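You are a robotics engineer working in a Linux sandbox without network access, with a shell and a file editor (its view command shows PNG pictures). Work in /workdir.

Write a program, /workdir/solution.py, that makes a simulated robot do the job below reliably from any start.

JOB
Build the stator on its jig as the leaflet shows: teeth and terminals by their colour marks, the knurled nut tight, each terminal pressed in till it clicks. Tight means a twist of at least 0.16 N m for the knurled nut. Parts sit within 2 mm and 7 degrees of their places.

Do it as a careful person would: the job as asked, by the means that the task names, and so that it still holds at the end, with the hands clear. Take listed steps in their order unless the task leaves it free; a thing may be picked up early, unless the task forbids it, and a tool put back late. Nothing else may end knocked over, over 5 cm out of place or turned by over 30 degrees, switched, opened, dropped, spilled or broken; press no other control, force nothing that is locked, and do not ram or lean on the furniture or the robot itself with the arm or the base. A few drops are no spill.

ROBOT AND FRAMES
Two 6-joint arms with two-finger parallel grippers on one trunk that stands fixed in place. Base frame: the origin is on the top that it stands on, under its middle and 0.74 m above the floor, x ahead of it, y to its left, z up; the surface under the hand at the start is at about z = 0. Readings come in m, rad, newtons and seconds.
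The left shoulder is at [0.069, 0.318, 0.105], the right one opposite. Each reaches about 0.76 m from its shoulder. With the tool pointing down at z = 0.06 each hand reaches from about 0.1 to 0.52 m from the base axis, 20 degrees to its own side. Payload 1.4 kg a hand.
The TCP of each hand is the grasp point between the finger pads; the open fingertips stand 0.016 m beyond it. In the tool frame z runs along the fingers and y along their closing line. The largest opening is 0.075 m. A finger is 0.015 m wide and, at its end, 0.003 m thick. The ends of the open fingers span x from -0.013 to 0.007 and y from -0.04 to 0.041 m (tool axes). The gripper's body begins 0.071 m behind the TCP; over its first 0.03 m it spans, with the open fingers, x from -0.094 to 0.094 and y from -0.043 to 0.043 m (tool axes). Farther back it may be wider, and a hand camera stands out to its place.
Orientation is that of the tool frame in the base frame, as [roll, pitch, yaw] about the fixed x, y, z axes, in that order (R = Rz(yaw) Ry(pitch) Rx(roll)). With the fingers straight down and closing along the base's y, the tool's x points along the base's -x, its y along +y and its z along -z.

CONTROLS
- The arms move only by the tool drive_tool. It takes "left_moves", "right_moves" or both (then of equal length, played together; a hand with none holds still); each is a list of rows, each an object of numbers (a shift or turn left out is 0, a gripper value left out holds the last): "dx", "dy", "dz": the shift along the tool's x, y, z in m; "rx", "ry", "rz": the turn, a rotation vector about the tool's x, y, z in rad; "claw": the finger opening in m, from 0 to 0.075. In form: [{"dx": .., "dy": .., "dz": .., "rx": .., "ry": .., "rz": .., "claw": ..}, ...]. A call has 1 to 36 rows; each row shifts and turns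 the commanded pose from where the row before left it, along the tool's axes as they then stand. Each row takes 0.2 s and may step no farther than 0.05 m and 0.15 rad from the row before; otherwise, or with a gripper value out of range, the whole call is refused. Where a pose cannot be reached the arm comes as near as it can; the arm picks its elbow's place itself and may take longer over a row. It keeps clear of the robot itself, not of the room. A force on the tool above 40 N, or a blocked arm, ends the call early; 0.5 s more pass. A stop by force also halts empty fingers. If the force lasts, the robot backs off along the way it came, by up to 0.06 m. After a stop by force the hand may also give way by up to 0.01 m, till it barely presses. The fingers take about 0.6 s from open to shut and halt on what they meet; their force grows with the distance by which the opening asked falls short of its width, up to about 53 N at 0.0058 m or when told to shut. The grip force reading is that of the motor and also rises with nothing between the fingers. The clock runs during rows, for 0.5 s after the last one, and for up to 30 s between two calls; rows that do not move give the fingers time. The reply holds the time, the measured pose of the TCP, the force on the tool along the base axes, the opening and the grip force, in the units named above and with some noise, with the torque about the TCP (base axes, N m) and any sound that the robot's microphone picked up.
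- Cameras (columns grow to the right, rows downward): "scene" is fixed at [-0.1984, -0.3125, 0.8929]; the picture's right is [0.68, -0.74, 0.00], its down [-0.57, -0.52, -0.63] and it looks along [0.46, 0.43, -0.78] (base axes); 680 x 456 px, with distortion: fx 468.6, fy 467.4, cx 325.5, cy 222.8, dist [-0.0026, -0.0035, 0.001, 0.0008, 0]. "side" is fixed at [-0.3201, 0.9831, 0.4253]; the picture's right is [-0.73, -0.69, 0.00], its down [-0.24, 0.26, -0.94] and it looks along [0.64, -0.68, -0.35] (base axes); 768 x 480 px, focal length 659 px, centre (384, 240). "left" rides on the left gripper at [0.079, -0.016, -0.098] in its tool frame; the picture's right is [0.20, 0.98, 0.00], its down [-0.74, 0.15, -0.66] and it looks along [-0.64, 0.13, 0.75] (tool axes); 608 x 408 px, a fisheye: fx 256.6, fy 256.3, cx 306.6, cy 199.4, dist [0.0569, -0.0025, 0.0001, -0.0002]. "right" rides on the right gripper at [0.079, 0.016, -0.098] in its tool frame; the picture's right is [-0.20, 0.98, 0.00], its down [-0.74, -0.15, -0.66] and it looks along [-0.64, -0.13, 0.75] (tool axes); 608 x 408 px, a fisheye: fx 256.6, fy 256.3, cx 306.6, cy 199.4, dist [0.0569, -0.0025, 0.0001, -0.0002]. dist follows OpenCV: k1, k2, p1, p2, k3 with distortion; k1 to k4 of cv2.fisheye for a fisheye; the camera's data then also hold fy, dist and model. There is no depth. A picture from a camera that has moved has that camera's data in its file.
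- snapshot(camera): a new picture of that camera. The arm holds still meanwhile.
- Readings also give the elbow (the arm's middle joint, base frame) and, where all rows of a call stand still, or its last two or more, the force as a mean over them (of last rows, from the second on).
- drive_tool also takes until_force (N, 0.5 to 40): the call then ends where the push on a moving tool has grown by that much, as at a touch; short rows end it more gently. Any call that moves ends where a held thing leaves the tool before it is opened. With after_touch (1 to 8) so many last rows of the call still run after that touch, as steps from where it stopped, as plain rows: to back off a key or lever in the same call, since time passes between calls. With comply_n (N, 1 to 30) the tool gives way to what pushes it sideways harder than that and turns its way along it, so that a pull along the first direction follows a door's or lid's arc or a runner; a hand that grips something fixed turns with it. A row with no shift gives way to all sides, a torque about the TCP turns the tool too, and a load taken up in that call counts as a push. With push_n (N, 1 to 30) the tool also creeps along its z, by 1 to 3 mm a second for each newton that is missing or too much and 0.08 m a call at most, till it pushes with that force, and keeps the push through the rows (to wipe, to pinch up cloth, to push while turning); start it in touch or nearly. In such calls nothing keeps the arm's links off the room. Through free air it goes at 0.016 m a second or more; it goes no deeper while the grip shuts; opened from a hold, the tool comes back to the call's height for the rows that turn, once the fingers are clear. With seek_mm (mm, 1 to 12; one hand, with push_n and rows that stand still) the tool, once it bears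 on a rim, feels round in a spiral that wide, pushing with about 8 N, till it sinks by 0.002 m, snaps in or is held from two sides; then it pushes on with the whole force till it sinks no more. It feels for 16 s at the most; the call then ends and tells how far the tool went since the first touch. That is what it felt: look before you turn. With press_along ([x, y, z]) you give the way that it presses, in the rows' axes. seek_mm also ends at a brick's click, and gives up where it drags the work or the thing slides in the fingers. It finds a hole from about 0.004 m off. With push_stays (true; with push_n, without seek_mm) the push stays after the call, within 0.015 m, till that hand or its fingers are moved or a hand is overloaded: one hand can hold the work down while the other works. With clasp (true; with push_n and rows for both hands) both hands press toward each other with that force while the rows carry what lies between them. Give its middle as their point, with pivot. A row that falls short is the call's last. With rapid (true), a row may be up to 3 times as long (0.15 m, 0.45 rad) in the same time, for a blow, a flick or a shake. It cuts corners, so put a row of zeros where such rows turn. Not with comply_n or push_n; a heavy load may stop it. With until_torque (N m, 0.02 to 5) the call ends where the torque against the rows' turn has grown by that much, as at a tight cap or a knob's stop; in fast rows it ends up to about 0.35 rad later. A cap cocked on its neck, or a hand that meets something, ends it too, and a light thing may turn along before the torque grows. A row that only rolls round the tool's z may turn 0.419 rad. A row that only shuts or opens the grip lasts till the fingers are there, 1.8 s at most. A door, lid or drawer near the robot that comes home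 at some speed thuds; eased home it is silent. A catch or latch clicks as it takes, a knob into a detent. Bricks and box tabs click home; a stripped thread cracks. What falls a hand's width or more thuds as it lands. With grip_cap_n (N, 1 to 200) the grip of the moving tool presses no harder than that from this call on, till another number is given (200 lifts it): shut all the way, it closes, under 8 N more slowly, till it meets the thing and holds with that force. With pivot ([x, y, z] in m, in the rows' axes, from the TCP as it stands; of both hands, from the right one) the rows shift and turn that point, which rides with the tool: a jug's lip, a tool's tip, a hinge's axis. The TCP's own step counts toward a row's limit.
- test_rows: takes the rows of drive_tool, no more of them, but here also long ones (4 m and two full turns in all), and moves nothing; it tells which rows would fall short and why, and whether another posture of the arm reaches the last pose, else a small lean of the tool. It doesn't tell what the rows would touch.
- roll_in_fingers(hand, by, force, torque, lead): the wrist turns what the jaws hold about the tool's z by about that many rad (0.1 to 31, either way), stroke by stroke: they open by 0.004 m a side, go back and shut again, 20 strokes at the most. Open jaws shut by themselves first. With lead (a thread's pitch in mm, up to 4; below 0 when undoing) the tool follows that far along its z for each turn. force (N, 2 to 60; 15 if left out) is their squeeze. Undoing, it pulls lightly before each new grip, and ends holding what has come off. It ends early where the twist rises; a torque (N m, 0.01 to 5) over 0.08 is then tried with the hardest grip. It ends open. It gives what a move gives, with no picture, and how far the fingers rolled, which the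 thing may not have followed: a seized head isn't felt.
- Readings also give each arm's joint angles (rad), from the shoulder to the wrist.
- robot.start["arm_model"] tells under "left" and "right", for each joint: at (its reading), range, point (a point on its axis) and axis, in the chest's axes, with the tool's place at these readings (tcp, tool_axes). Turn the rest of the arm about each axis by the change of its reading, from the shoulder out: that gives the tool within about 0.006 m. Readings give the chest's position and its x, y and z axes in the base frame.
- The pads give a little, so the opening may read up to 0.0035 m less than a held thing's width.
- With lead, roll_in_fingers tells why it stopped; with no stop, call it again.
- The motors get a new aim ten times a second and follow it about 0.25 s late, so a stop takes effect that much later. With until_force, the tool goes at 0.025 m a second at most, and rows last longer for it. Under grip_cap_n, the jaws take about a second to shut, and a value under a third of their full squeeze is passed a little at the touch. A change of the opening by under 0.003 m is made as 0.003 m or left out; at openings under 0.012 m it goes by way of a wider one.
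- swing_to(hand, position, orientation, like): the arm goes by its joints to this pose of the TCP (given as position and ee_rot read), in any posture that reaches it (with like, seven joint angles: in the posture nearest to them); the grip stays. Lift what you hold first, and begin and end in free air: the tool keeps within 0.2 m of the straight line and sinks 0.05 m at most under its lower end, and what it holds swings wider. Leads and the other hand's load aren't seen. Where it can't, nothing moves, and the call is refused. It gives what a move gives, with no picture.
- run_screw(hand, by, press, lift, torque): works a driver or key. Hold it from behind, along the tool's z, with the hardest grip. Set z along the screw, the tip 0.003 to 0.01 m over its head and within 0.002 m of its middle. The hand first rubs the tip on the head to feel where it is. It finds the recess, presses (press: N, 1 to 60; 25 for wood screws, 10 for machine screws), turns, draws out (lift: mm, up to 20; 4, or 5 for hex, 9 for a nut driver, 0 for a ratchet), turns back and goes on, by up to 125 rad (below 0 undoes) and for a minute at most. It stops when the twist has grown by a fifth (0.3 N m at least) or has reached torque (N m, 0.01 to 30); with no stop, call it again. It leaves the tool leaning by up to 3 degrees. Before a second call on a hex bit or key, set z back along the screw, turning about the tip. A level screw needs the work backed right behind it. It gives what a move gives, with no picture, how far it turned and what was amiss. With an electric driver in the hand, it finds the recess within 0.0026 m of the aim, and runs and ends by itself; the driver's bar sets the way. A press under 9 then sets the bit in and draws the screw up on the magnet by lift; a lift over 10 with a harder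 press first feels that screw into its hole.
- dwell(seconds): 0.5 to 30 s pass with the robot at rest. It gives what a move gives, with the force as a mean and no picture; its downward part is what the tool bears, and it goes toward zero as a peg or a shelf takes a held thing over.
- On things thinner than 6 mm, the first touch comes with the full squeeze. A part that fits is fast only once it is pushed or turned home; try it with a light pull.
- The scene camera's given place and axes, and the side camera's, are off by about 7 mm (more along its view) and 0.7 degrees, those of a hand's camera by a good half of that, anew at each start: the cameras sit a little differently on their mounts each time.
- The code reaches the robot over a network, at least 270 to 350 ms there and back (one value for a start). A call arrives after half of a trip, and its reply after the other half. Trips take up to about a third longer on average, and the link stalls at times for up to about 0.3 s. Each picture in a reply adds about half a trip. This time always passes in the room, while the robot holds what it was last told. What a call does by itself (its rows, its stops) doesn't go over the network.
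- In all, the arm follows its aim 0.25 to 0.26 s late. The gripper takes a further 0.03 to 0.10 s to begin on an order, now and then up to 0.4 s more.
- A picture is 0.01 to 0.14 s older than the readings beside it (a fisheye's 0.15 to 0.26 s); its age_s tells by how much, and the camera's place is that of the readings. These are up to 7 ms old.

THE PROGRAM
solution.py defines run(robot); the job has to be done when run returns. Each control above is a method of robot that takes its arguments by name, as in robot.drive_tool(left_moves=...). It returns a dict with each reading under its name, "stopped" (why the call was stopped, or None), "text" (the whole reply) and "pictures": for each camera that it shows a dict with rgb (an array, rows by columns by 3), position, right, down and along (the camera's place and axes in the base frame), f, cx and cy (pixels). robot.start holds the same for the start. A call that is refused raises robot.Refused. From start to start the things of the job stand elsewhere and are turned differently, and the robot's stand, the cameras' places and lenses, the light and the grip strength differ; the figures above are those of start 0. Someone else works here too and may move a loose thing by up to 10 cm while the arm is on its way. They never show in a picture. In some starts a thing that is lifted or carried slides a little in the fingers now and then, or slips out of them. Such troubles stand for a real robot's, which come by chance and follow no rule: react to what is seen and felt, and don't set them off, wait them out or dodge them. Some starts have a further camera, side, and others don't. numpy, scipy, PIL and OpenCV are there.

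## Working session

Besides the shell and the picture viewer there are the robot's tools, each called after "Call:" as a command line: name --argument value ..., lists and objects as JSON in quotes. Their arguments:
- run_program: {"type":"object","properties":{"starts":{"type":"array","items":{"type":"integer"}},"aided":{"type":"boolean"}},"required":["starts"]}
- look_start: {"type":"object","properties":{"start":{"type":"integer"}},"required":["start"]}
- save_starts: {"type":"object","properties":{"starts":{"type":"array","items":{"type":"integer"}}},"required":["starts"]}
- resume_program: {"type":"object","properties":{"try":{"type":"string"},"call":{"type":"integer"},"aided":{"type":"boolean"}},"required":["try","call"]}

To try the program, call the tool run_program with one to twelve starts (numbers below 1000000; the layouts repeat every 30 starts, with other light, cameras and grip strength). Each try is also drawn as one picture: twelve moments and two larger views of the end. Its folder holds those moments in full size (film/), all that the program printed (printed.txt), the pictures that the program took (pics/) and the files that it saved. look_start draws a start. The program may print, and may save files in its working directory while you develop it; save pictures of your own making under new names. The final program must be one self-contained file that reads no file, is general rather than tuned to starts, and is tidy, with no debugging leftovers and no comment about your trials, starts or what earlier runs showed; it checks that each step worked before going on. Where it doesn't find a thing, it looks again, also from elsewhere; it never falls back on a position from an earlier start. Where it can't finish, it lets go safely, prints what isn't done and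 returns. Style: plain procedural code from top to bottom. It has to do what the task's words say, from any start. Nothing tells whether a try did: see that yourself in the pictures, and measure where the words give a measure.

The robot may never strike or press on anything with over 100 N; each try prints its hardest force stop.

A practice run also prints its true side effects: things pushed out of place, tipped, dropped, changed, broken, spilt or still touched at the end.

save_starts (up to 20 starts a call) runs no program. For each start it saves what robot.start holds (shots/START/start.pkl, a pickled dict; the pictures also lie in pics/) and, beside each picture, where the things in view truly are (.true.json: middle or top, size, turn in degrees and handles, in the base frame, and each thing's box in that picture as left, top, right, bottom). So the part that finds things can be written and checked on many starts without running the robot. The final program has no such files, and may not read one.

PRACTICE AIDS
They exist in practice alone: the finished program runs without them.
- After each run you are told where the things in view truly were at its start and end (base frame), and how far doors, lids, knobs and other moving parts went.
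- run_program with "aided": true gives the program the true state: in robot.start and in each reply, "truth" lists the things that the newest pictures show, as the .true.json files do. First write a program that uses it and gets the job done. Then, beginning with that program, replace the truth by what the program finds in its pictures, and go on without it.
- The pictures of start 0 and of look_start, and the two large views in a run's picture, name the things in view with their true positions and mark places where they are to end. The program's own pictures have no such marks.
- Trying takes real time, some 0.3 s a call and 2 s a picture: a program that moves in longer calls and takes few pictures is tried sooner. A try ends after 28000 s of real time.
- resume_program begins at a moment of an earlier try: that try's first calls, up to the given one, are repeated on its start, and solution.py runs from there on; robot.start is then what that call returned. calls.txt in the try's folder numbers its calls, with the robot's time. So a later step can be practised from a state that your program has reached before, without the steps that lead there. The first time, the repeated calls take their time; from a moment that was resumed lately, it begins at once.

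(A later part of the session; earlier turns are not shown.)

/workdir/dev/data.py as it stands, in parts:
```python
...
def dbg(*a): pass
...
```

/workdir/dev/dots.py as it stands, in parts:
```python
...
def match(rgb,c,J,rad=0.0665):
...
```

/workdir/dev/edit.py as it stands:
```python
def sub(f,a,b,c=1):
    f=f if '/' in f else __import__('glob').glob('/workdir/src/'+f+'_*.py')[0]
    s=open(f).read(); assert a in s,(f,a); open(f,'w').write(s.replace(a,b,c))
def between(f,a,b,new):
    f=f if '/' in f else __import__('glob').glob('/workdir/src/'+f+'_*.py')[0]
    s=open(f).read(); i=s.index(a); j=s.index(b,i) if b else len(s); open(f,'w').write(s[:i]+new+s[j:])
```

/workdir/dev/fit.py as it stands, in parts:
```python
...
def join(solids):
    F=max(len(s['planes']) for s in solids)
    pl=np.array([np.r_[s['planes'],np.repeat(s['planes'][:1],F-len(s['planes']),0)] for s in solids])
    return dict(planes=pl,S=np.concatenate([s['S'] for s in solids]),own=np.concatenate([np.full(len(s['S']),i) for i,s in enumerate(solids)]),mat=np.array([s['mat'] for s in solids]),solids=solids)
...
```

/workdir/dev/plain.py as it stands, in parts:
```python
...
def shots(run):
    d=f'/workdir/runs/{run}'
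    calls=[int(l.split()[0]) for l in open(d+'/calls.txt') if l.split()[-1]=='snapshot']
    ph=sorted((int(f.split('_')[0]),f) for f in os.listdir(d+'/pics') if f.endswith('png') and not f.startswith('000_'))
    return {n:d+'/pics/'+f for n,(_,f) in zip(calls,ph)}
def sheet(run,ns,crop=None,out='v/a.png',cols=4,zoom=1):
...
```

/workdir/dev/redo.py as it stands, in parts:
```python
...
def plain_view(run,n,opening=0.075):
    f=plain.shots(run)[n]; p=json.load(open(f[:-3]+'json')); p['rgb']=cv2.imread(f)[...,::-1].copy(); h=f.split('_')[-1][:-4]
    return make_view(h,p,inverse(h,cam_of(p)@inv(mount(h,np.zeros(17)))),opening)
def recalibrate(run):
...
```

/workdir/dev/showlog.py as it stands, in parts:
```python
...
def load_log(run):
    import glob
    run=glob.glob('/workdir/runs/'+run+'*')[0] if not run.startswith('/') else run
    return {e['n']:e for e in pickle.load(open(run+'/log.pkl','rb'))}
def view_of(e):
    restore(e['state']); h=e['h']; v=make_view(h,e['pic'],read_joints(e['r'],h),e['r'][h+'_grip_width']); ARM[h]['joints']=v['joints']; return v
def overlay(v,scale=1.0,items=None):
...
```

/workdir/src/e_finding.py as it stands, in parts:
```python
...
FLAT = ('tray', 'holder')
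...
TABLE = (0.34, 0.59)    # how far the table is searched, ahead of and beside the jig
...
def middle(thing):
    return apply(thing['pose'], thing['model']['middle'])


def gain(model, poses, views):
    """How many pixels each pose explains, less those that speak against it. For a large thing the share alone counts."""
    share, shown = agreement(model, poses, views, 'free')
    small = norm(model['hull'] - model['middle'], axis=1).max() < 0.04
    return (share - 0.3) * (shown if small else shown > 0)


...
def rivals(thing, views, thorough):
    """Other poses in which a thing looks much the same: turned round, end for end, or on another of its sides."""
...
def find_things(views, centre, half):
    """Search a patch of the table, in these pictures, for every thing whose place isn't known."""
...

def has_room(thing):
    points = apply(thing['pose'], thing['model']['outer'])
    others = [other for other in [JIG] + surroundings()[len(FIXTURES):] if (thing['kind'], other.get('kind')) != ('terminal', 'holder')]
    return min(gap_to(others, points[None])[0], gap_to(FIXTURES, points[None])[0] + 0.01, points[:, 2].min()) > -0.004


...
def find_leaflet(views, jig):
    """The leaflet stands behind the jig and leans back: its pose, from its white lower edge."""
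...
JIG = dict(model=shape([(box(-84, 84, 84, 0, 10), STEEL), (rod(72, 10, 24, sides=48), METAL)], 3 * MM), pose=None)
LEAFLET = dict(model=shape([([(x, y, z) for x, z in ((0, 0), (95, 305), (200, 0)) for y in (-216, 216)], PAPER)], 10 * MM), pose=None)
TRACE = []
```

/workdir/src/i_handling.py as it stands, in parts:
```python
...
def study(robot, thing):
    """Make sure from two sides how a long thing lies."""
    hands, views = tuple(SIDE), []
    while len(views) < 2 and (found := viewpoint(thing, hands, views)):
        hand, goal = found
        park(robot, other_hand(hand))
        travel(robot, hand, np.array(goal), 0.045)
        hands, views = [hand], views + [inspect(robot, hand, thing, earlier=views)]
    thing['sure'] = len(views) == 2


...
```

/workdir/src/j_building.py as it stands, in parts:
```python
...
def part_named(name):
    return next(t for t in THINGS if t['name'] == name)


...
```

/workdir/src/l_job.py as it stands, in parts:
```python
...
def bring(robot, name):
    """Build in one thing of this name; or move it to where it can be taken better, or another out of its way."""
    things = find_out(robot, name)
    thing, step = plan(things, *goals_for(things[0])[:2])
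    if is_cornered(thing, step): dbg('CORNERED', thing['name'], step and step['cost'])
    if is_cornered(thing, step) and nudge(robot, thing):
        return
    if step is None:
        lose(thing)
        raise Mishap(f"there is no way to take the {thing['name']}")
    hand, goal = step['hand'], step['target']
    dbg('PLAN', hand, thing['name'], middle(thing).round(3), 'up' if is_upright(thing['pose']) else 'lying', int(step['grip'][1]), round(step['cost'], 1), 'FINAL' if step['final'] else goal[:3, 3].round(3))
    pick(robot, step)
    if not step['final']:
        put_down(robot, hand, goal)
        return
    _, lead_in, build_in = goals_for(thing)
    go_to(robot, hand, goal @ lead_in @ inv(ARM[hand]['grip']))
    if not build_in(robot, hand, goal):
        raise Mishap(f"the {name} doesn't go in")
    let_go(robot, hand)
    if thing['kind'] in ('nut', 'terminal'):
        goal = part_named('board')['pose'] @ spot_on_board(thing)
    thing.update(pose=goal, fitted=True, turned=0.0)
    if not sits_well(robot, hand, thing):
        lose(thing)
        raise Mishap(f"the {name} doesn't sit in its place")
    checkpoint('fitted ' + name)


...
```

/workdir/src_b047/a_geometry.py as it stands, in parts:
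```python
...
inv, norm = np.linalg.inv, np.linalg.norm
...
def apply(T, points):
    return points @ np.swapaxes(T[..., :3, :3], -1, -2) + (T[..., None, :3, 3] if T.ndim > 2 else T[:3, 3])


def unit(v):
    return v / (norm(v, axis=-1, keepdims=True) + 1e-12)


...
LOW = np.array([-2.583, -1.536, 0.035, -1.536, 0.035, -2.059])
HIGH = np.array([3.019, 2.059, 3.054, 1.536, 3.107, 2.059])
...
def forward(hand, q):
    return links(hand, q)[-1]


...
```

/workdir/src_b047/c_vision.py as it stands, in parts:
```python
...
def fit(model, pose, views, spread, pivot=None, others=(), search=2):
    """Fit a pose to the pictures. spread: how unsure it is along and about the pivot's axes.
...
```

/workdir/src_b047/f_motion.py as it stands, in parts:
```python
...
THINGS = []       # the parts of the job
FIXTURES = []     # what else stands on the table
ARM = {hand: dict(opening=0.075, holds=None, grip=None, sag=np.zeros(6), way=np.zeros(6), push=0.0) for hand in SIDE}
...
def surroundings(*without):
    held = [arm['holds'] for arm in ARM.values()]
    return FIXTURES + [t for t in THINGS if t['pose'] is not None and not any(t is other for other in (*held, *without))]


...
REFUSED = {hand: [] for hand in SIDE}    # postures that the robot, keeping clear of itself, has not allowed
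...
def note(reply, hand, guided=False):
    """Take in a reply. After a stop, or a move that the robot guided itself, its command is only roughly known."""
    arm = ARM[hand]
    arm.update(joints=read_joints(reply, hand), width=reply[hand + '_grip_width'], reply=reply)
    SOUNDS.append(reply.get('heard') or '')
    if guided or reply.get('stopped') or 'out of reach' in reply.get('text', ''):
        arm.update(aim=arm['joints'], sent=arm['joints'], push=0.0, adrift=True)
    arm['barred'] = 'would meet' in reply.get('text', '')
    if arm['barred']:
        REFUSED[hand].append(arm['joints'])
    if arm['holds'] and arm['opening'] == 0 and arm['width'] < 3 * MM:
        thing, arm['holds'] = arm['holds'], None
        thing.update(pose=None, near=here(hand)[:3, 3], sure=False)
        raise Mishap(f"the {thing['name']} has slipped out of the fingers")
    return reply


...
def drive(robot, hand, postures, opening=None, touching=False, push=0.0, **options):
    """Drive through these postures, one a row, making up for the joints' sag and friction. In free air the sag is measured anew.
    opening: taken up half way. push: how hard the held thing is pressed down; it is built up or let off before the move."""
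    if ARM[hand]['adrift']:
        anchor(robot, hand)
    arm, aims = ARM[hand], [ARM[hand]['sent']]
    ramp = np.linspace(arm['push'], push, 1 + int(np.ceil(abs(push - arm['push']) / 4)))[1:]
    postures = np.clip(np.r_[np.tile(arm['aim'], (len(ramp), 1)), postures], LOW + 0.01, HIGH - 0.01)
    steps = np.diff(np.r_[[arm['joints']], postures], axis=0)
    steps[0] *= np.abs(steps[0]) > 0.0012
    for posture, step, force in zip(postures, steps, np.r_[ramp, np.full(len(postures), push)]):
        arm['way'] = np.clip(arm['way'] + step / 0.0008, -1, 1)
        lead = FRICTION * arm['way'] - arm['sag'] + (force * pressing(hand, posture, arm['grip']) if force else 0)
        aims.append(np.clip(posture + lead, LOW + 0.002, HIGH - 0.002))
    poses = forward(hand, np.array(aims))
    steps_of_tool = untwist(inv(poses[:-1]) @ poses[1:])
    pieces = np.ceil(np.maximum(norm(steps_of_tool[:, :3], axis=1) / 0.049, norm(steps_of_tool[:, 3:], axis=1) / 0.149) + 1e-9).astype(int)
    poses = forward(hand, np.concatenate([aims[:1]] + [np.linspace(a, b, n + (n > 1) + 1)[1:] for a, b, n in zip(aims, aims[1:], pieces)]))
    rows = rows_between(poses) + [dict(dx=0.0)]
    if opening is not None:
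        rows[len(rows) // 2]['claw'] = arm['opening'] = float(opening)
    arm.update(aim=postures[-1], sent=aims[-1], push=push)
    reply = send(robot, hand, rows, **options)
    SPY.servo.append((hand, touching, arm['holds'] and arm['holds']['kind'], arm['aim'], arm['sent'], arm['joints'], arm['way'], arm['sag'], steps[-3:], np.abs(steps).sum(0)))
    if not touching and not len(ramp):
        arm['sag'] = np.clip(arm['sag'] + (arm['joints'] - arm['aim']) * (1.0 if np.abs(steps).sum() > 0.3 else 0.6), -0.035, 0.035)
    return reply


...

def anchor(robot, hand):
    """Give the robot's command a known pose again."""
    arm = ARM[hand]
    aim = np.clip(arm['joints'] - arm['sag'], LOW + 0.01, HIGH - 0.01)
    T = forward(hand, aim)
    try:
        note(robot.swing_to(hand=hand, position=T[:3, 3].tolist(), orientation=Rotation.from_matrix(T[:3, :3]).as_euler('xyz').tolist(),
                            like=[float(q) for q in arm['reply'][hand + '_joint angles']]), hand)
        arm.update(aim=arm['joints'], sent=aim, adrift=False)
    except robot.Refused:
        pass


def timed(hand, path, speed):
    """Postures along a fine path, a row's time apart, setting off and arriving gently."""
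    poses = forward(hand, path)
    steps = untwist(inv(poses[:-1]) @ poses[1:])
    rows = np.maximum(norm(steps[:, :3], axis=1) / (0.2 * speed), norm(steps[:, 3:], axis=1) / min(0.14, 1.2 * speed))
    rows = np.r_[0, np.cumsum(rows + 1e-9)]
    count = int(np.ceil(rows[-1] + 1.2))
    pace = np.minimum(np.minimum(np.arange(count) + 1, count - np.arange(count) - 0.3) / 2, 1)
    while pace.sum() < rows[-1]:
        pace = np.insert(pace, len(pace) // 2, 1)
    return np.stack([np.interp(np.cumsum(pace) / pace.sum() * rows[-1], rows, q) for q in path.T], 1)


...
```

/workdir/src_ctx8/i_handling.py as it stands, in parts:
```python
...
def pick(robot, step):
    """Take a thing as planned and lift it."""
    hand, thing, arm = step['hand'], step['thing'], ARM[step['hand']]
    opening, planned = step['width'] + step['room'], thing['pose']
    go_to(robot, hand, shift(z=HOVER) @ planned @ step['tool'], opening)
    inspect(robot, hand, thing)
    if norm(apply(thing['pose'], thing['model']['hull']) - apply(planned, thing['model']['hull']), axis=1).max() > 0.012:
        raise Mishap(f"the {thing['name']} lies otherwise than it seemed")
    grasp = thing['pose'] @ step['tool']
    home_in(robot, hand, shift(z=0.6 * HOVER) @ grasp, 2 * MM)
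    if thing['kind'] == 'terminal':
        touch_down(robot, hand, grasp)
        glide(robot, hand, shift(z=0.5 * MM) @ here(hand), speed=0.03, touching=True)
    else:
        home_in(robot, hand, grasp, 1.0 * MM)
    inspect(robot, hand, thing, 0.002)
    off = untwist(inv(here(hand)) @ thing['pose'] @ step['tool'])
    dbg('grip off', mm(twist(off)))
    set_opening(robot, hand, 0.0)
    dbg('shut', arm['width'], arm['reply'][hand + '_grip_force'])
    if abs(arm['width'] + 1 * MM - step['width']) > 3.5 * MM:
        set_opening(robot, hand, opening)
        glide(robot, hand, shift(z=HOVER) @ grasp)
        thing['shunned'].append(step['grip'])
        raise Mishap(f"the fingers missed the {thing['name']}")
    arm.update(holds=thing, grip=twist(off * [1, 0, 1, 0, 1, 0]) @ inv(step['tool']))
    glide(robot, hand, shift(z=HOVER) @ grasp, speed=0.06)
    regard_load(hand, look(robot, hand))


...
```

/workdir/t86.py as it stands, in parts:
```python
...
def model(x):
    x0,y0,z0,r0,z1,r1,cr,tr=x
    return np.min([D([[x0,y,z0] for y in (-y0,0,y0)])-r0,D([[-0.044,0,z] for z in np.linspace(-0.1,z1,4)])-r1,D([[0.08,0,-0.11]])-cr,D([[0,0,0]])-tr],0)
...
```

View /workdir/v/a.png

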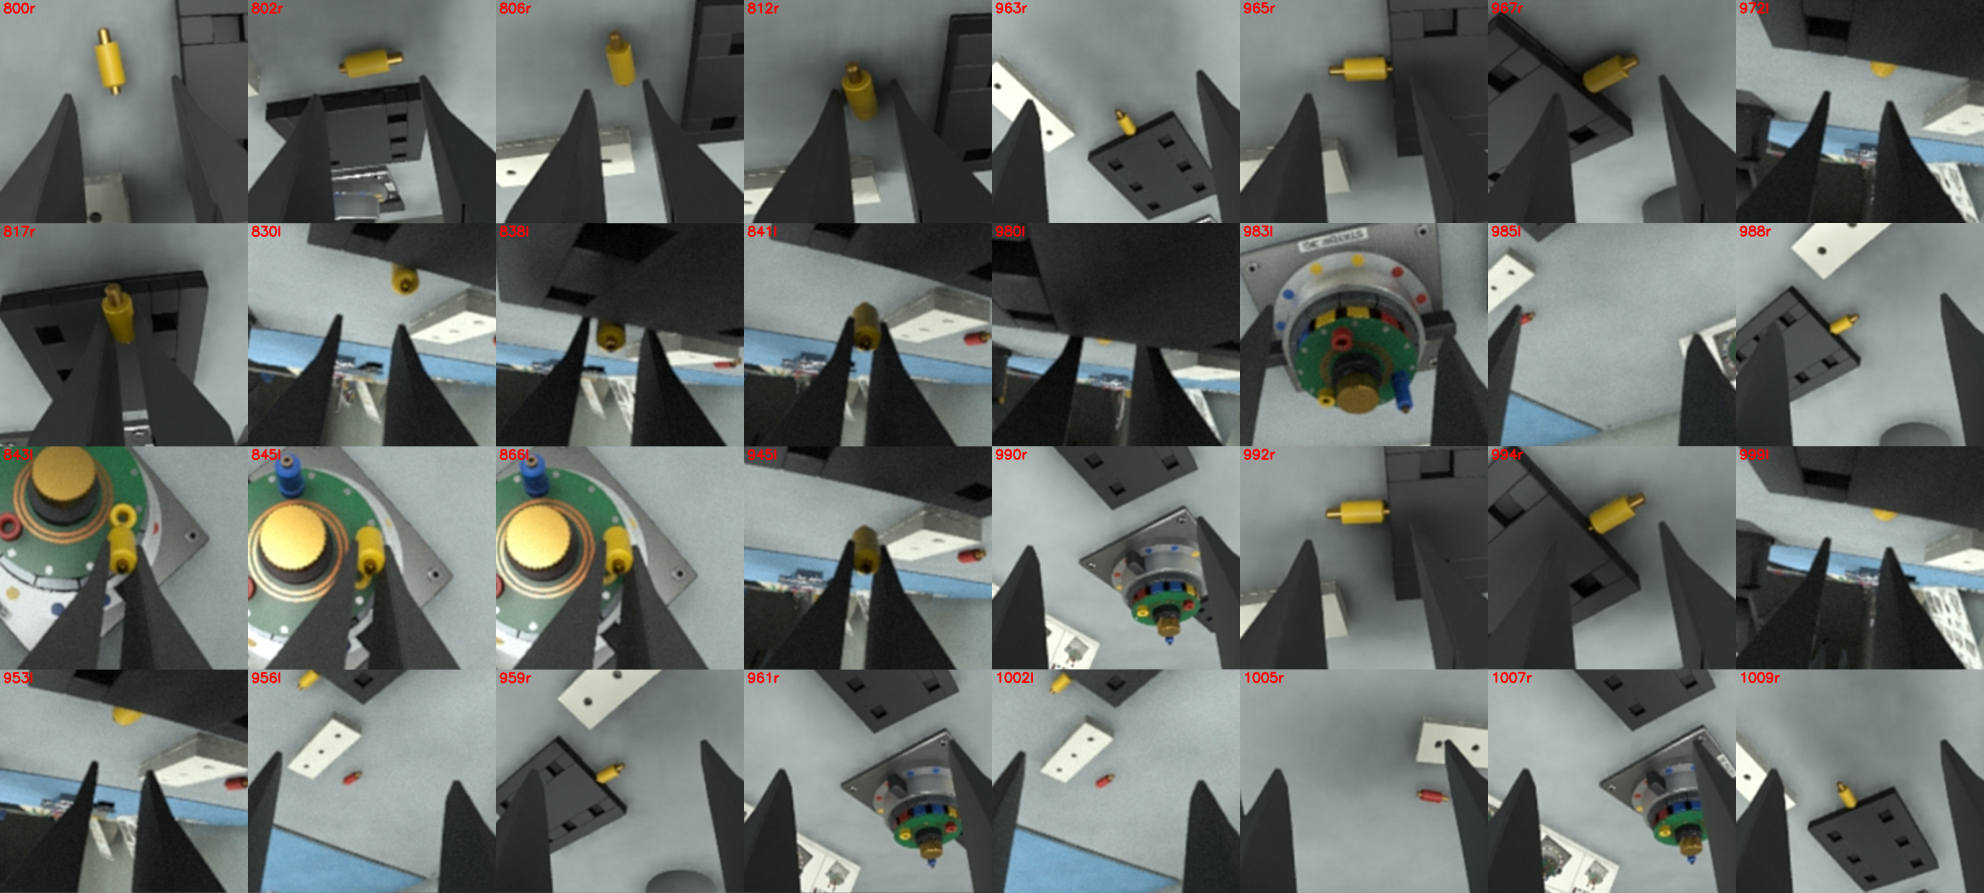

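```bash
cd /workdir && cat > t98.py <<'E'
exec(open('/workdir/dev/redo.py').read())
def truths(*a): return ''
run='048_start102'; recalibrate(run)
V=[plain_view(run,n) for n in sorted(plain.shots(run))[:34]]
LEAFLET['pose']=find_leaflet(V,JIG['pose']); FIXTURES.append(LEAFLET)
find_things(V,JIG['pose'][:2,3],TABLE)
for t in THINGS:
    if t['kind'] in FLAT+('terminal',): print(t['name'],None if t['pose'] is None else (middle(t).round(3),np.degrees(np.arctan2(*t['pose'][[1,0],0])).round()),round(t['merit'],2))
print([ (a[0],a[1].round(3),round(a[2],2),round(a[3],2),a[4]) for a in TRACE if a[0] in FLAT])
F=[(t['model'],t['pose']) for t in THINGS if t['kind'] in FLAT and t['pose'] is not None]
ims=[]
for n in (800,802,817,830,959,963):
    v=plain_view(run,n); print(n,v['tool'][:3,3].round(3)); ims.append(overlay(v,1,F))
sheet(ims,3)
E
export OMP_NUM_THREADS=1 OPENBLAS_NUM_THREADS=1; time python3 t98.py
```

```text
jig [0.2836 0.2259] 0.7248437096493989 [10, 8]
red terminal (array([ 0.329, -0.168,  0.005]), np.float64(-139.0)) 1.0
yellow terminal (array([ 0.18 , -0.081,  0.003]), np.float64(-158.0)) 1.09
blue terminal (array([ 0.197, -0.172,  0.004]), np.float64(73.0)) 1.04
tray (array([0.257, 0.428, 0.006]), np.float64(180.0)) 1.27
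tray (array([0.257, 0.428, 0.006]), np.float64(180.0)) 1.27
holder (array([ 0.262, -0.14 ,  0.007]), np.float64(179.0)) 0.95
[('tray', array([0.257, 0.428, 0.006]), np.float64(0.94), np.float64(0.89), np.True_), ('tray', array([0.257, 0.428, 0.006]), np.float64(0.93), np.float64(0.89), np.True_), ('tray', array([0.242, 0.442, 0.006]), np.float64(0.89), np.float64(0.39), np.True_), ('tray', array([0.257, 0.428, 0.006]), np.float64(0.94), np.float64(0.89), np.True_), ('tray', array([0.257, 0.428, 0.006]), np.float64(0.93), np.float64(0.89), np.True_), ('holder', array([ 0.262, -0.14 ,  0.007]), np.float64(0.94), np.float64(0.56), np.True_), ('holder', array([ 0.262, -0.14 ,  0.007]), np.float64(0.93), np.float64(0.58), np.True_)]
800 [ 0.199 -0.079  0.044]
802 [ 0.178 -0.103  0.046]
817 [ 0.19  -0.052  0.044]
830 [ 0.18  -0.046  0.054]
959 [ 0.24  -0.155  0.162]
963 [ 0.125 -0.161  0.16 ]
real	0m15.201s
user	0m14.946s
sys	0m0.404s
```

View /workdir/v/a.png

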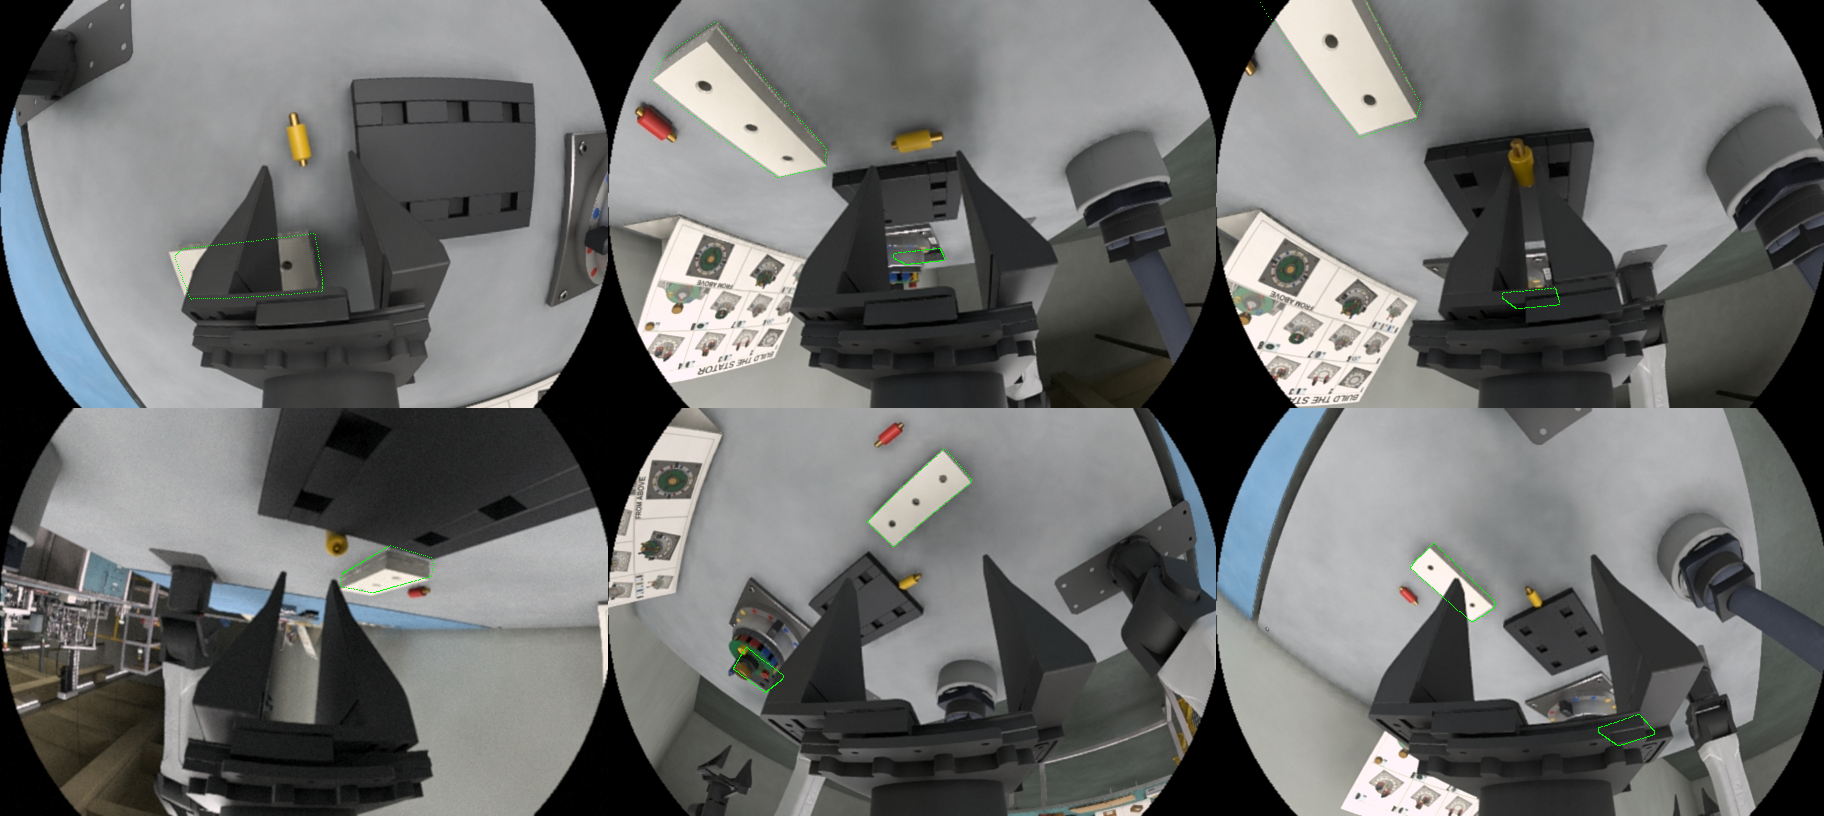

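```bash
cd /workdir && cat > /tmp/e1.py <<'E'
exec(open('/workdir/dev/edit.py').read())
sub('e','''def has_room(thing):
    points = apply(thing['pose'], thing['model']['outer'])
    others = [other for other in [JIG] + surroundings()[len(FIXTURES):] if (thing['kind'], other.get('kind')) != ('terminal', 'holder')]
''','''def size_of(model):
    return norm(model['hull'] - model['middle'], axis=1).max()


def has_room(thing):
    """Whether a thing in this pose is clear of the others, and not just one of them seen again."""
    points = apply(thing['pose'], thing['model']['outer'])
    others = [other for other in [JIG] + surroundings()[len(FIXTURES):] if (thing['kind'], other.get('kind')) != ('terminal', 'holder')]
    if any(other.get('kind') == thing['kind'] and norm(middle(other) - middle(thing)) < 0.4 * size_of(thing['model']) for other in others):
        return False
''')
sub('e','''    small = norm(model['hull'] - model['middle'], axis=1).max() < 0.04
    return (share - 0.3) * (shown if small else shown > 0)''','''    return (share - 0.3) * (shown if size_of(model) < 0.04 else shown > 0)''')
sub('e','''def size_of(model):
    return norm(model['hull'] - model['middle'], axis=1).max()


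def has_room''','def has_room')
sub('e','''def gain(model, poses, views):''','''def size_of(model):
    return norm(model['hull'] - model['middle'], axis=1).max()


def gain(model, poses, views):''')
sub('f','''    if ARM[hand]['adrift']:
        anchor(robot, hand)
    arm, aims = ARM[hand], [ARM[hand]['sent']]
''','''    arm = ARM[hand]
    far = not touching and np.abs(postures[-1] - arm['aim']).sum() > 0.3
    if arm['adrift'] or far and np.abs(arm['sag']).max() > 0.01:
        anchor(robot, hand)
    aims = [arm['sent']]
''')
sub('f','''(1.0 if np.abs(steps).sum() > 0.3 else 0.6)''','''(1.0 if far else 0.6)''')
between('f','def anchor(robot, hand):','def timed(','''def anchor(robot, hand):
    """Give the robot's command a known pose again. Over many rows it creeps away from their sum, which shows as a growing sag."""
    arm = ARM[hand]
    aim = np.clip(arm['joints'], LOW + 0.01, HIGH - 0.01)
    T = forward(hand, aim)
    try:
        reply = robot.swing_to(hand=hand, position=T[:3, 3].tolist(), orientation=Rotation.from_matrix(T[:3, :3]).as_euler('xyz').tolist(),
                               like=[float(q) for q in arm['reply'][hand + '_joint angles']])
    except robot.Refused:
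        dbg('ANCHOR REFUSED', hand)
        return
    arm.update(aim=aim, sent=aim, sag=np.zeros(6), push=0.0, adrift=False)
    note(reply, hand)
    dbg('   anchored', hand, mm(inv(T) @ forward(hand, arm['joints'])))


''')
sub('i','''    """Make sure from two sides how a long thing lies."""''','''    """Make sure from two sides how a long thing lies. A terminal's ends differ so little that each picture judges them by itself."""''')
sub('i','''    thing['sure'] = len(views) == 2
''','''    if thing['kind'] == 'terminal':
        spread, ways = [0.005, 0.005, 0.003, 0.01, 0.01, 0.1], [thing['pose'], *rivals(thing, views, True)]
        votes = [[fit(thing['model'], pose, [view], spread)[1] for view in views] for pose in ways]
        dbg('votes', np.round(votes, 2).tolist())
        thing['pose'] = ways[np.sum(votes, axis=1).argmax()]
    thing['sure'] = len(views) == 2
''')
sub('l','''    if not build_in(robot, hand, goal):
''','''    if not build_in(robot, hand, goal):
        thing['sure'] = False
''')
E
python3 /tmp/e1.py && sed -n '/^def drive/,/^def timed/p' src/f_motion.py | tail -30 && cat t53.py | head -40
```

```text
    reply = send(robot, hand, rows, **options)
    SPY.servo.append((hand, touching, arm['holds'] and arm['holds']['kind'], arm['aim'], arm['sent'], arm['joints'], arm['way'], arm['sag'], steps[-3:], np.abs(steps).sum(0)))
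    if not touching and not len(ramp):
        arm['sag'] = np.clip(arm['sag'] + (arm['joints'] - arm['aim']) * (1.0 if far else 0.6), -0.035, 0.035)
    return reply


def pressing(hand, q, grip):
    """How far each joint's command has to lead to press a thing in this grip straight down with one newton."""
    heights = (tool_pose(hand, q[..., None, :] + 1e-5 * np.eye(7, 6)) @ grip[..., None, :, :])[..., 2, 3]
    return (heights[..., 6:] - heights[..., :6]) / 1e-5 / STIFFNESS


def anchor(robot, hand):
    """Give the robot's command a known pose again. Over many rows it creeps away from their sum, which shows as a growing sag."""
    arm = ARM[hand]
    aim = np.clip(arm['joints'], LOW + 0.01, HIGH - 0.01)
    T = forward(hand, aim)
    try:
        reply = robot.swing_to(hand=hand, position=T[:3, 3].tolist(), orientation=Rotation.from_matrix(T[:3, :3]).as_euler('xyz').tolist(),
                               like=[float(q) for q in arm['reply'][hand + '_joint angles']])
    except robot.Refused:
        dbg('ANCHOR REFUSED', hand)
        return
    arm.update(aim=aim, sent=aim, sag=np.zeros(6), push=0.0, adrift=False)
    note(reply, hand)
    dbg('   anchored', hand, mm(inv(T) @ forward(hand, arm['joints'])))


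def timed(hand, path, speed):
exec(open('dev/data.py').read())
for f in choose(sys.argv[1:]):
    V,D=load(f); jig=JIG['pose']; t0=time.process_time()
    LEAFLET['pose']=find_leaflet(V,jig); FIXTURES[:]=robot_fixtures()+[JIG,LEAFLET]
    find_things(V,jig[:2,3],TABLE); dt=time.process_time()-t0
    pickle.dump(state(),open(f[:-4]+'.found','wb'))
    def same(t): return [u for u in THINGS if u['pose'] is not None and all(w in t['name'] for w in u['name'].split())]
    T=[t for t in D['truth'] if any(k in t['name'] for k in ('tooth','sleeve','mandrel','board','nut','terminal'))]
    A=np.array([t['centre'] for t in T if same(t)]); B=np.array([min((middle(u) for u in same(t)),key=lambda p:norm(p-t['centre'])) for t in T if same(t)])
    x=least_squares(lambda x:(apply(shift(x[0],x[1])@rz(x[2]),A)-B)[:,:2].ravel(),np.zeros(3),loss='cauchy',f_scale=0.003).x; X=shift(*x[:2])@rz(x[2])
    print(os.path.basename(f)[:-4],round(dt),'s missing',[t['name'] for t in THINGS if t['pose'] is None],'low',[(t['name'],round(float(t['merit']),2)) for t in THINGS if t['merit']<0.6 and t['pose'] is not None and t['kind'] not in FLAT],
          [(t['name'],middle(t).round(3).tolist(),is_upright(t['pose']),round(float(t['merit']),2)) for t in THINGS if t['kind']=='terminal' and t['pose'] is not None and middle(t)[2]>0.011])
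    for t in T:
        c=apply(X,np.array(t['centre'])); u=min(same(t),key=lambda u:norm(middle(u)-c),default=None)
        if u is None or norm(middle(u)-c)>0.008: print('   BAD',t['name'],c.round(3),t['tilt'],u and middle(u).round(3)); continue
        P=u['pose']; dy=(np.degrees(np.arctan2(P[1,0],P[0,0])-x[2])-t['yaw']+180)%360-180
        if 'tooth' in t['name'] and not t['tilt'] and abs(dy)>5: print('   YAW',t['name'],t['centre'],dy)
    if os.environ.get('V'):
        for r in TRACE:
            if os.environ['V'] in r[0]: print('     ',r[0],r[1].round(3),round(r[2],2),round(r[3],2),r[4],r[5],round(r[6]))
    TRACE.clear()
```

```bash
cd /workdir && cat > /tmp/e2.py <<'E'
exec(open('/workdir/dev/edit.py').read())
sub('f','''    far = not touching and np.abs(postures[-1] - arm['aim']).sum() > 0.3
    if arm['adrift'] or far and np.abs(arm['sag']).max() > 0.01:''','''    far = not touching and np.abs(postures[-1] - arm['aim']).sum() > 1.2
    if arm['adrift'] or far and np.abs(arm['sag']).max() > 0.01:''')
sub('f','''(1.0 if far else 0.6)''','''(1.0 if np.abs(steps).sum() > 0.3 else 0.6)''')
E
python3 /tmp/e2.py; cat > t99.py <<'E'
exec(open('/workdir/dev/data.py').read())
import re
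for run in sorted(glob.glob('/workdir/runs/04[0-7]_*')):
    if not os.path.exists(run+'/log.pkl'): continue
    lines=open(run+'/debug.txt').read().split('\n'); L=None
    for i,l in enumerate(lines):
        m=re.match(r'\[(\d+)\] rivals',l)
        if m and 'terminal' in lines[i+1] and 'inspect' in lines[i+1]:
            L=L or load_log(run); n=int(m.group(1)); v=view_of(L[n]); name=' '.join(lines[i+1].split()[2:4]); t=part_named(name)
            if t['pose'] is None: continue
            ways=[t['pose'],*rivals(dict(t,sure=False),[v],True)]
            s=[fit(t['model'],p,[v],[0.005,0.005,0.003,0.01,0.01,0.1])[1] for p in ways]
            sight=unit(v['camera'][:3,3]-middle(t))
            print(os.path.basename(run),n,name,np.round(s,2),'axis',round(abs(sight@t['pose'][:3,2]),2),'| joint',l.split(']',1)[1][7:22],flush=True)
E
export OMP_NUM_THREADS=1 OPENBLAS_NUM_THREADS=1; (timeout 250 python3 t99.py > /tmp/t99.out 2>&1 &) ; timeout 100 python3 t98.py | head -7; sleep 45; cat /tmp/t99.out | cut -c1-110
```

```text
red terminal (array([ 0.329, -0.168,  0.005]), np.float64(-139.0)) 1.0
yellow terminal (array([ 0.18 , -0.081,  0.003]), np.float64(-158.0)) 1.09
blue terminal (array([ 0.197, -0.172,  0.004]), np.float64(73.0)) 1.04
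tray (array([0.257, 0.428, 0.006]), np.float64(180.0)) 1.27
tray (array([0.208, 0.022, 0.006]), np.float64(176.0)) 1.1
holder (array([ 0.262, -0.14 ,  0.007]), np.float64(179.0)) 0.95
[('tray', array([0.257, 0.428, 0.006]), np.float64(0.94), np.float64(0.89), np.True_), ('tray', array([0.257, 0.428, 0.006]), np.float64(0.93), np.float64(0.89), np.True_), ('tray', array([0.242, 0.442, 0.006]), np.float64(0.89), np.float64(0.39), np.True_), ('tray', array([0.257, 0.428, 0.006]), np.float64(0.94), np.float64(0.89), False), ('tray', array([0.257, 0.428, 0.006]), np.float64(0.93), np.float64(0.89), False), ('tray', array([0.208, 0.022, 0.006]), np.float64(0.87), np.float64(0.75), np.True_), ('tray', array([0.193, 0.037, 0.007]), np.float64(0.87), np.float64(0.5), np.True_), ('tray', array([0.193, 0.037, 0.007]), np.float64(0.87), np.float64(0.49), np.True_), ('tray', array([0.208, 0.022, 0.006]), np.float64(0.87), np.float64(0.74), np.True_), ('holder', array([ 0.262, -0.14 ,  0.007]), np.float64(0.94), np.float64(0.56), np.True_), ('holder', array([ 0.262, -0.14 ,  0.007]), np.float64(0.93), np.float64(0.58), np.True_)]
042_start36 768 blue terminal [0. 0.] axis 0.0 | joint  [0. 0.] [0. 0.
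042_start36 779 blue terminal [0.81 0.66] axis 0.06 | joint  [0.8  0.66] [0
042_start36 781 blue terminal [0.58 0.45] axis 0.16 | joint  [0.65 0.47] [0
042_start36 875 red terminal [0.75 0.66] axis 0.03 | joint  [0.73 0.64] [0
042_start36 877 red terminal [0.81 0.62] axis 0.11 | joint  [0.61 0.52] [0
042_start39 608 blue terminal [0. 0.] axis 0.08 | joint  [0. 0.] [0. 0.
042_start39 621 blue terminal [0.81 0.67] axis 0.0 | joint  [0.82 0.67] [0
042_start39 623 blue terminal [0.71 0.56] axis 0.1 | joint  [0.74 0.61] [0
042_start39 659 yellow terminal [0.8  0.67] axis 0.03 | joint  [0.8  0.69] [0
042_start39 661 yellow terminal [0.78 0.63] axis 0.03 | joint  [0.79 0.65] [0
042_start39 724 red terminal [0.8 0.7] axis 0.08 | joint  [0.79 0.7 ] [0
042_start39 726 red terminal [0.64 0.57] axis 0.72 | joint  [0.71 0.6 ] [0
042_start55 657 blue terminal [0.71 0.63] axis 0.01 | joint  [0.72 0.62] [0
042_start55 659 blue terminal [0.75 0.61] axis 0.0 | joint  [0.63 0.5 ] [0
042_start55 755 red terminal [0.7  0.63] axis 0.02 | joint  [0.69 0.63] [0
042_start55 757 red terminal [0.79 0.68] axis 0.03 | joint  [0.53 0.5 ] [0
042_start61 698 blue terminal [0.72 0.61] axis 0.04 | joint  [0.72 0.62] [0
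042_start61 700 blue terminal [0.7 0.6] axis 0.09 | joint  [0.7 0.6] [0.9
042_start61 717 blue terminal [0.71 0.6 ] axis 0.01 | joint  [0.7  0.57] [0
042_start61 719 blue terminal [0.54 0.51] axis 0.69 | joint  [0.57 0.52] [0
042_start61 782 yellow terminal [0.71 0.63] axis 0.04 | joint  [0.71 0.62] [0
042_start61 784 yellow terminal [0.73 0.61] axis 0.09 | joint  [0.59 0.51] [0
042_start61 845 red terminal [0.78 0.67] axis 0.06 | joint  [0.77 0.67] [0
042_start61 847 red terminal [0.55 0.43] axis 0.05 | joint  [0.62 0.48] [0
042_start76 883 blue terminal [0.7  0.59] axis 0.06 | joint  [0.72 0.6 ] [0
042_start76 885 blue terminal [0.58 0.48] axis 0.27 | joint  [0.59 0.51] [0
042_start76 920 yellow terminal [0.77 0.64] axis 0.04 | joint  [0.79 0.64] [0
042_start76 922 yellow terminal [0.7  0.62] axis 0.2 | joint  [0.65 0.56] [0
042_start76 982 red terminal [0.68 0.62] axis 0.02 | joint  [0.67 0.62] [0
042_start76 984 red terminal [0.67 0.57] axis 0.26 | joint  [0.69 0.6 ] [0
042_start80 759 blue terminal [0.65 0.55] axis 0.3 | joint  [0.66 0.57] [0
042_start80 774 blue terminal [0.78 0.67] axis 0.09 | joint  [0.78 0.66] [0
042_start80 776 blue terminal [0.82 0.61] axis 0.31 | joint  [0.7  0.55] [0
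042_start80 838 yellow terminal [0.72 0.65] axis 0.01 | joint  [0.74 0.63] [0
042_start80 840 yellow terminal [0.72 0.58] axis 0.23 | joint  [0.48 0.41] [0
042_start80 901 red terminal [0.73 0.62] axis 0.01 | joint  [0.73 0.62] [0
042_start80 903 red terminal [0.78 0.63] axis 0.08 | joint  [0.64 0.5 ] [0
044_start76 983 red terminal [0.71 0.64] axis 0.01 | joint  [0.73 0.64] [0
044_start76 985 red terminal [0.73 0.59] axis 0.26 | joint  [0.71 0.61] [0
045_start36 877 red terminal [0.7  0.57] axis 0.03 | joint  [0.7 0.6] [0.9
045_start36 879 red terminal [0.78 0.63] axis 0.17 | joint  [0.55 0.48] [0
046_start36 877 red terminal [0.73 0.62] axis 0.03 | joint  [0.72 0.62] [0
046_start36 879 red terminal [0.76 0.6 ] axis 0.15 | joint  [0.56 0.44] [0
047_start32 656 blue terminal [0.71 0.64] axis 0.07 | joint  [0.71 0.65] [0
047_start32 658 blue terminal [0.63 0.54] axis 0.06 | joint  [0.67 0.56] [0
047_start32 697 yellow terminal [0.7  0.58] axis 0.01 | joint  [0.71 0.59] [0
047_start32 699 yellow terminal [0.65 0.61] axis 0.8 | joint  [0.64 0.52] [0
047_start32 760 red terminal [0.71 0.65] axis 0.02 | joint  [0.71 0.65] [0
047_start32 762 red terminal [0.66 0.57] axis 0.59 | joint  [0.63 0.52] [0
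047_start45 698 blue terminal [0. 0.] axis 0.01 | joint  [0. 0.] [0. 0.
047_start45 709 blue terminal [0.75 0.62] axis 0.02 | joint  [0.76 0.65] [0
047_start45 711 blue terminal [0.68 0.59] axis 0.13 | joint  [0.64 0.53] [0
047_start45 752 yellow terminal [0.74 0.62] axis 0.04 | joint  [0.73 0.62] [0
047_start45 754 yellow terminal [0.58 0.53] axis 0.35 | joint  [0.63 0.55] [0
047_start45 790 red terminal [0.57 0.59] axis 0.03 | joint  [0.64 0.62] [0
047_start45 792 red terminal [0.48 0.4 ] axis 0.04 | joint  [0.57 0.5 ] [0
047_start49 831 blue terminal [0.69 0.61] axis 0.05 | joint  [0.7  0.61] [0
047_start49 833 blue terminal [0.7  0.64] axis 0.07 | joint  [0.63 0.5 ] [0
047_start49 871 yellow terminal [0.76 0.62] axis 0.06 | joint  [0.76 0.61] [0
047_start49 873 yellow terminal [0.75 0.71] axis 0.61 | joint  [0.71 0.6 ] [0
047_start49 887 yellow terminal [0.73 0.61] axis 0.09 | joint  [0.73 0.62] [0
047_start49 889 yellow terminal [0.67 0.66] axis 0.61 | joint  [0.69 0.58] [0
047_start49 903 yellow terminal [0.76 0.62] axis 0.1 | joint  [0.75 0.62] [0
047_start49 905 yellow terminal [0.73 0.66] axis 0.62 | joint  [0.71 0.59] [0
047_start49 925 yellow terminal [0.69 0.62] axis 0.07 | joint  [0.7  0.63] [0
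047_start49 927 yellow terminal [0.69 0.66] axis 0.53 | joint  [0.6  0.52] [0
047_start49 985 red terminal [0.64 0.63] axis 0.03 | joint  [0.65 0.63] [0
047_start49 987 red terminal [0.65 0.53] axis 0.13 | joint  [0.54 0.48] [0
047_start49 1009 red terminal [0.68 0.59] axis 0.04 | joint  [0.7  0.62] [0
047_start49 1011 red terminal [0.67 0.63] axis 0.04 | joint  [0.61 0.54] [0
047_start49 1033 red terminal [0.7 0.6] axis 0.03 | joint  [0.71 0.62] [0
047_start49 1035 red terminal [0.71 0.66] axis 0.01 | joint  [0.68 0.62] [0
047_start49 1083 red terminal [0.67 0.59] axis 0.02 | joint  [0.69 0.61] [0
047_start49 1085 red terminal [0.53 0.45] axis 0.12 | joint  [0.52 0.44] [0
047_start49 1109 red terminal [0.73 0.64] axis 0.05 | joint  [0.72 0.66] [0
047_start49 1111 red terminal [0.52 0.44] axis 0.13 | joint  [0.52 0.43] [0
047_start49 1160 red terminal [0.7  0.65] axis 0.01 | joint  [0.67 0.66] [0
047_start49 1162 red terminal [0.62 0.53] axis 0.13 | joint  [0.53 0.41] [0
047_start49 1184 red terminal [0.75 0.63] axis 0.03 | joint  [0.75 0.63] [0
047_start49 1186 red terminal [0.63 0.54] axis 0.12 | joint  [0.53 0.42] [0
047_start56 817 blue terminal [0.71 0.6 ] axis 0.04 | joint  [0.71 0.63] [0
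047_start56 819 blue terminal [0.6  0.47] axis 0.18 | joint  [0.57 0.5 ] [0
047_start56 900 yellow terminal [0.74 0.63] axis 0.12 | joint  [0.73 0.63] [0
047_start56 902 yellow terminal [0.75 0.61] axis 0.05 | joint  [0.69 0.59] [0
047_start56 969 red terminal [0.73 0.6 ] axis 0.06 | joint  [0.74 0.6 ] [0
047_start56 971 red terminal [0.53 0.46] axis 0.06 | joint  [0.55 0.45] [0
```

```bash
cd /workdir; export OMP_NUM_THREADS=1 OPENBLAS_NUM_THREADS=1; sed -i "s/^    for t in T:$/    print('   trays',[(middle(t)[:2].round(2).tolist(),round(float(t['merit']),2)) for t in THINGS if t['kind'] in FLAT and t['pose'] is not None],flush=True)\n    for t in T:/" t53.py; (timeout 560 python3 t53.py a > /tmp/a.out 2>&1 &); (timeout 560 python3 t53.py b > /tmp/b.out 2>&1 &); grep -h "MISHAP\|PLAN.*terminal\|NUDGE" runs/047_start49/debug.txt | cut -c1-150 | tail -40; sed -n '/^\[987\]/,/^\[1000\]/p' runs/047_start49/debug.txt | cut -c1-150
```

```text
[341] MISHAP the yellow tooth has slipped out of the fingers
[489] MISHAP the fingers missed the blue tooth
[518] MISHAP the blue tooth isn't where it was seen
[833] PLAN right blue terminal [ 0.387 -0.481  0.006] lying 0 1.3 FINAL
[873] PLAN right yellow terminal [ 0.159 -0.374  0.006] lying 22 3.7 [ 0.22  -0.528  0.006]
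[884] MISHAP the fingers missed the yellow terminal
[889] PLAN right yellow terminal [ 0.157 -0.376  0.006] lying 22 5.3 [ 0.22  -0.528  0.006]
[900] MISHAP the fingers missed the yellow terminal
[906] NUDGE right yellow terminal [ 0.157 -0.38   0.006] [-0.033 -0.079  0.   ] [-0.47  0.   -0.88]
[927] PLAN right yellow terminal [ 0.131 -0.447  0.008] lying 8 2.3 [ 0.236 -0.5    0.006]
[952] PLAN right yellow terminal [ 0.221 -0.51   0.004] lying 0 1.2 FINAL
[987] PLAN right red terminal [ 0.218 -0.558  0.006] lying 0 1.2 FINAL
[998] MISHAP the red terminal isn't where it was seen
[1011] PLAN right red terminal [ 0.217 -0.559  0.005] lying 2 2.4 FINAL
[1022] MISHAP the red terminal isn't where it was seen
[1035] PLAN right red terminal [ 0.217 -0.56   0.003] lying 7 2.8 [ 0.179 -0.539  0.006]
[1059] PLAN right red terminal [ 0.162 -0.542  0.004] lying 0 1.3 FINAL
[1070] MISHAP the red terminal isn't where it was seen
[1085] PLAN right red terminal [ 0.161 -0.541  0.007] lying 2 2.4 FINAL
[1096] MISHAP the red terminal isn't where it was seen
[1111] PLAN right red terminal [ 0.163 -0.54   0.006] lying 16 2.6 [ 0.196 -0.525  0.006]
[1136] PLAN right red terminal [ 0.205 -0.51   0.002] lying 0 1.9 FINAL
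[1147] MISHAP the red terminal isn't where it was seen
[1162] PLAN right red terminal [ 0.205 -0.508  0.006] lying 0 2.5 FINAL
[1173] MISHAP the red terminal isn't where it was seen
[1186] PLAN right red terminal [ 0.204 -0.507  0.007] lying 16 2.6 [ 0.389 -0.299  0.006]
[1210] PLAN right red terminal [ 0.373 -0.298  0.002] lying 0 1.5 FINAL
[987] rivals [0.54 0.48] [0.92 0.92]
[987] inspect red terminal 0.544 0.921 (-2.9 0.4 -0.8 | -0.2 0.1 0.0) 
[987] PLAN right red terminal [ 0.218 -0.558  0.006] lying 0 1.2 FINAL
[988]   call test_rows right {} t None F None w None {'every row is in reach': ''}
[989]   call test_rows right {} t None F None w None {'every row is in reach': ''}
[990]    travel right 1.0 (1.3 0.9 0.2 | 0.1 0.1 0.3) [-8. -9.  0.  7. -4.  3.]
[991] inspect red terminal 0.522 0.855 (0.4 0.5 0.3 | 0.3 0.0 0.0) 
[992]    home [-0.5  0.5  0.3]
[993]    home [-0.4 -0.4  0.1]
[994] down 0.0 [-0.0008  0.0003 -0.0004] [1.8, 0.1, 2.1]
[995] down 0.003 [ 0.0001  0.0008 -0.0014] [-1.0, -0.5, 3.7]
[996] down 0.006 [ 0.      0.0007 -0.0015] [-1.4, -0.6, 5.9]
[998] inspect red terminal 0.196 0.46 (-0.2 -0.5 -0.8 | -0.4 -0.0 -0.0) 
[998] MISHAP the red terminal isn't where it was seen
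[1000]    travel right 1.0 (-1.2 -0.1 -0.4 | -0.1 -0.2 0.1) [-10.  -2. -10.  13.  -5.  -1.]
```

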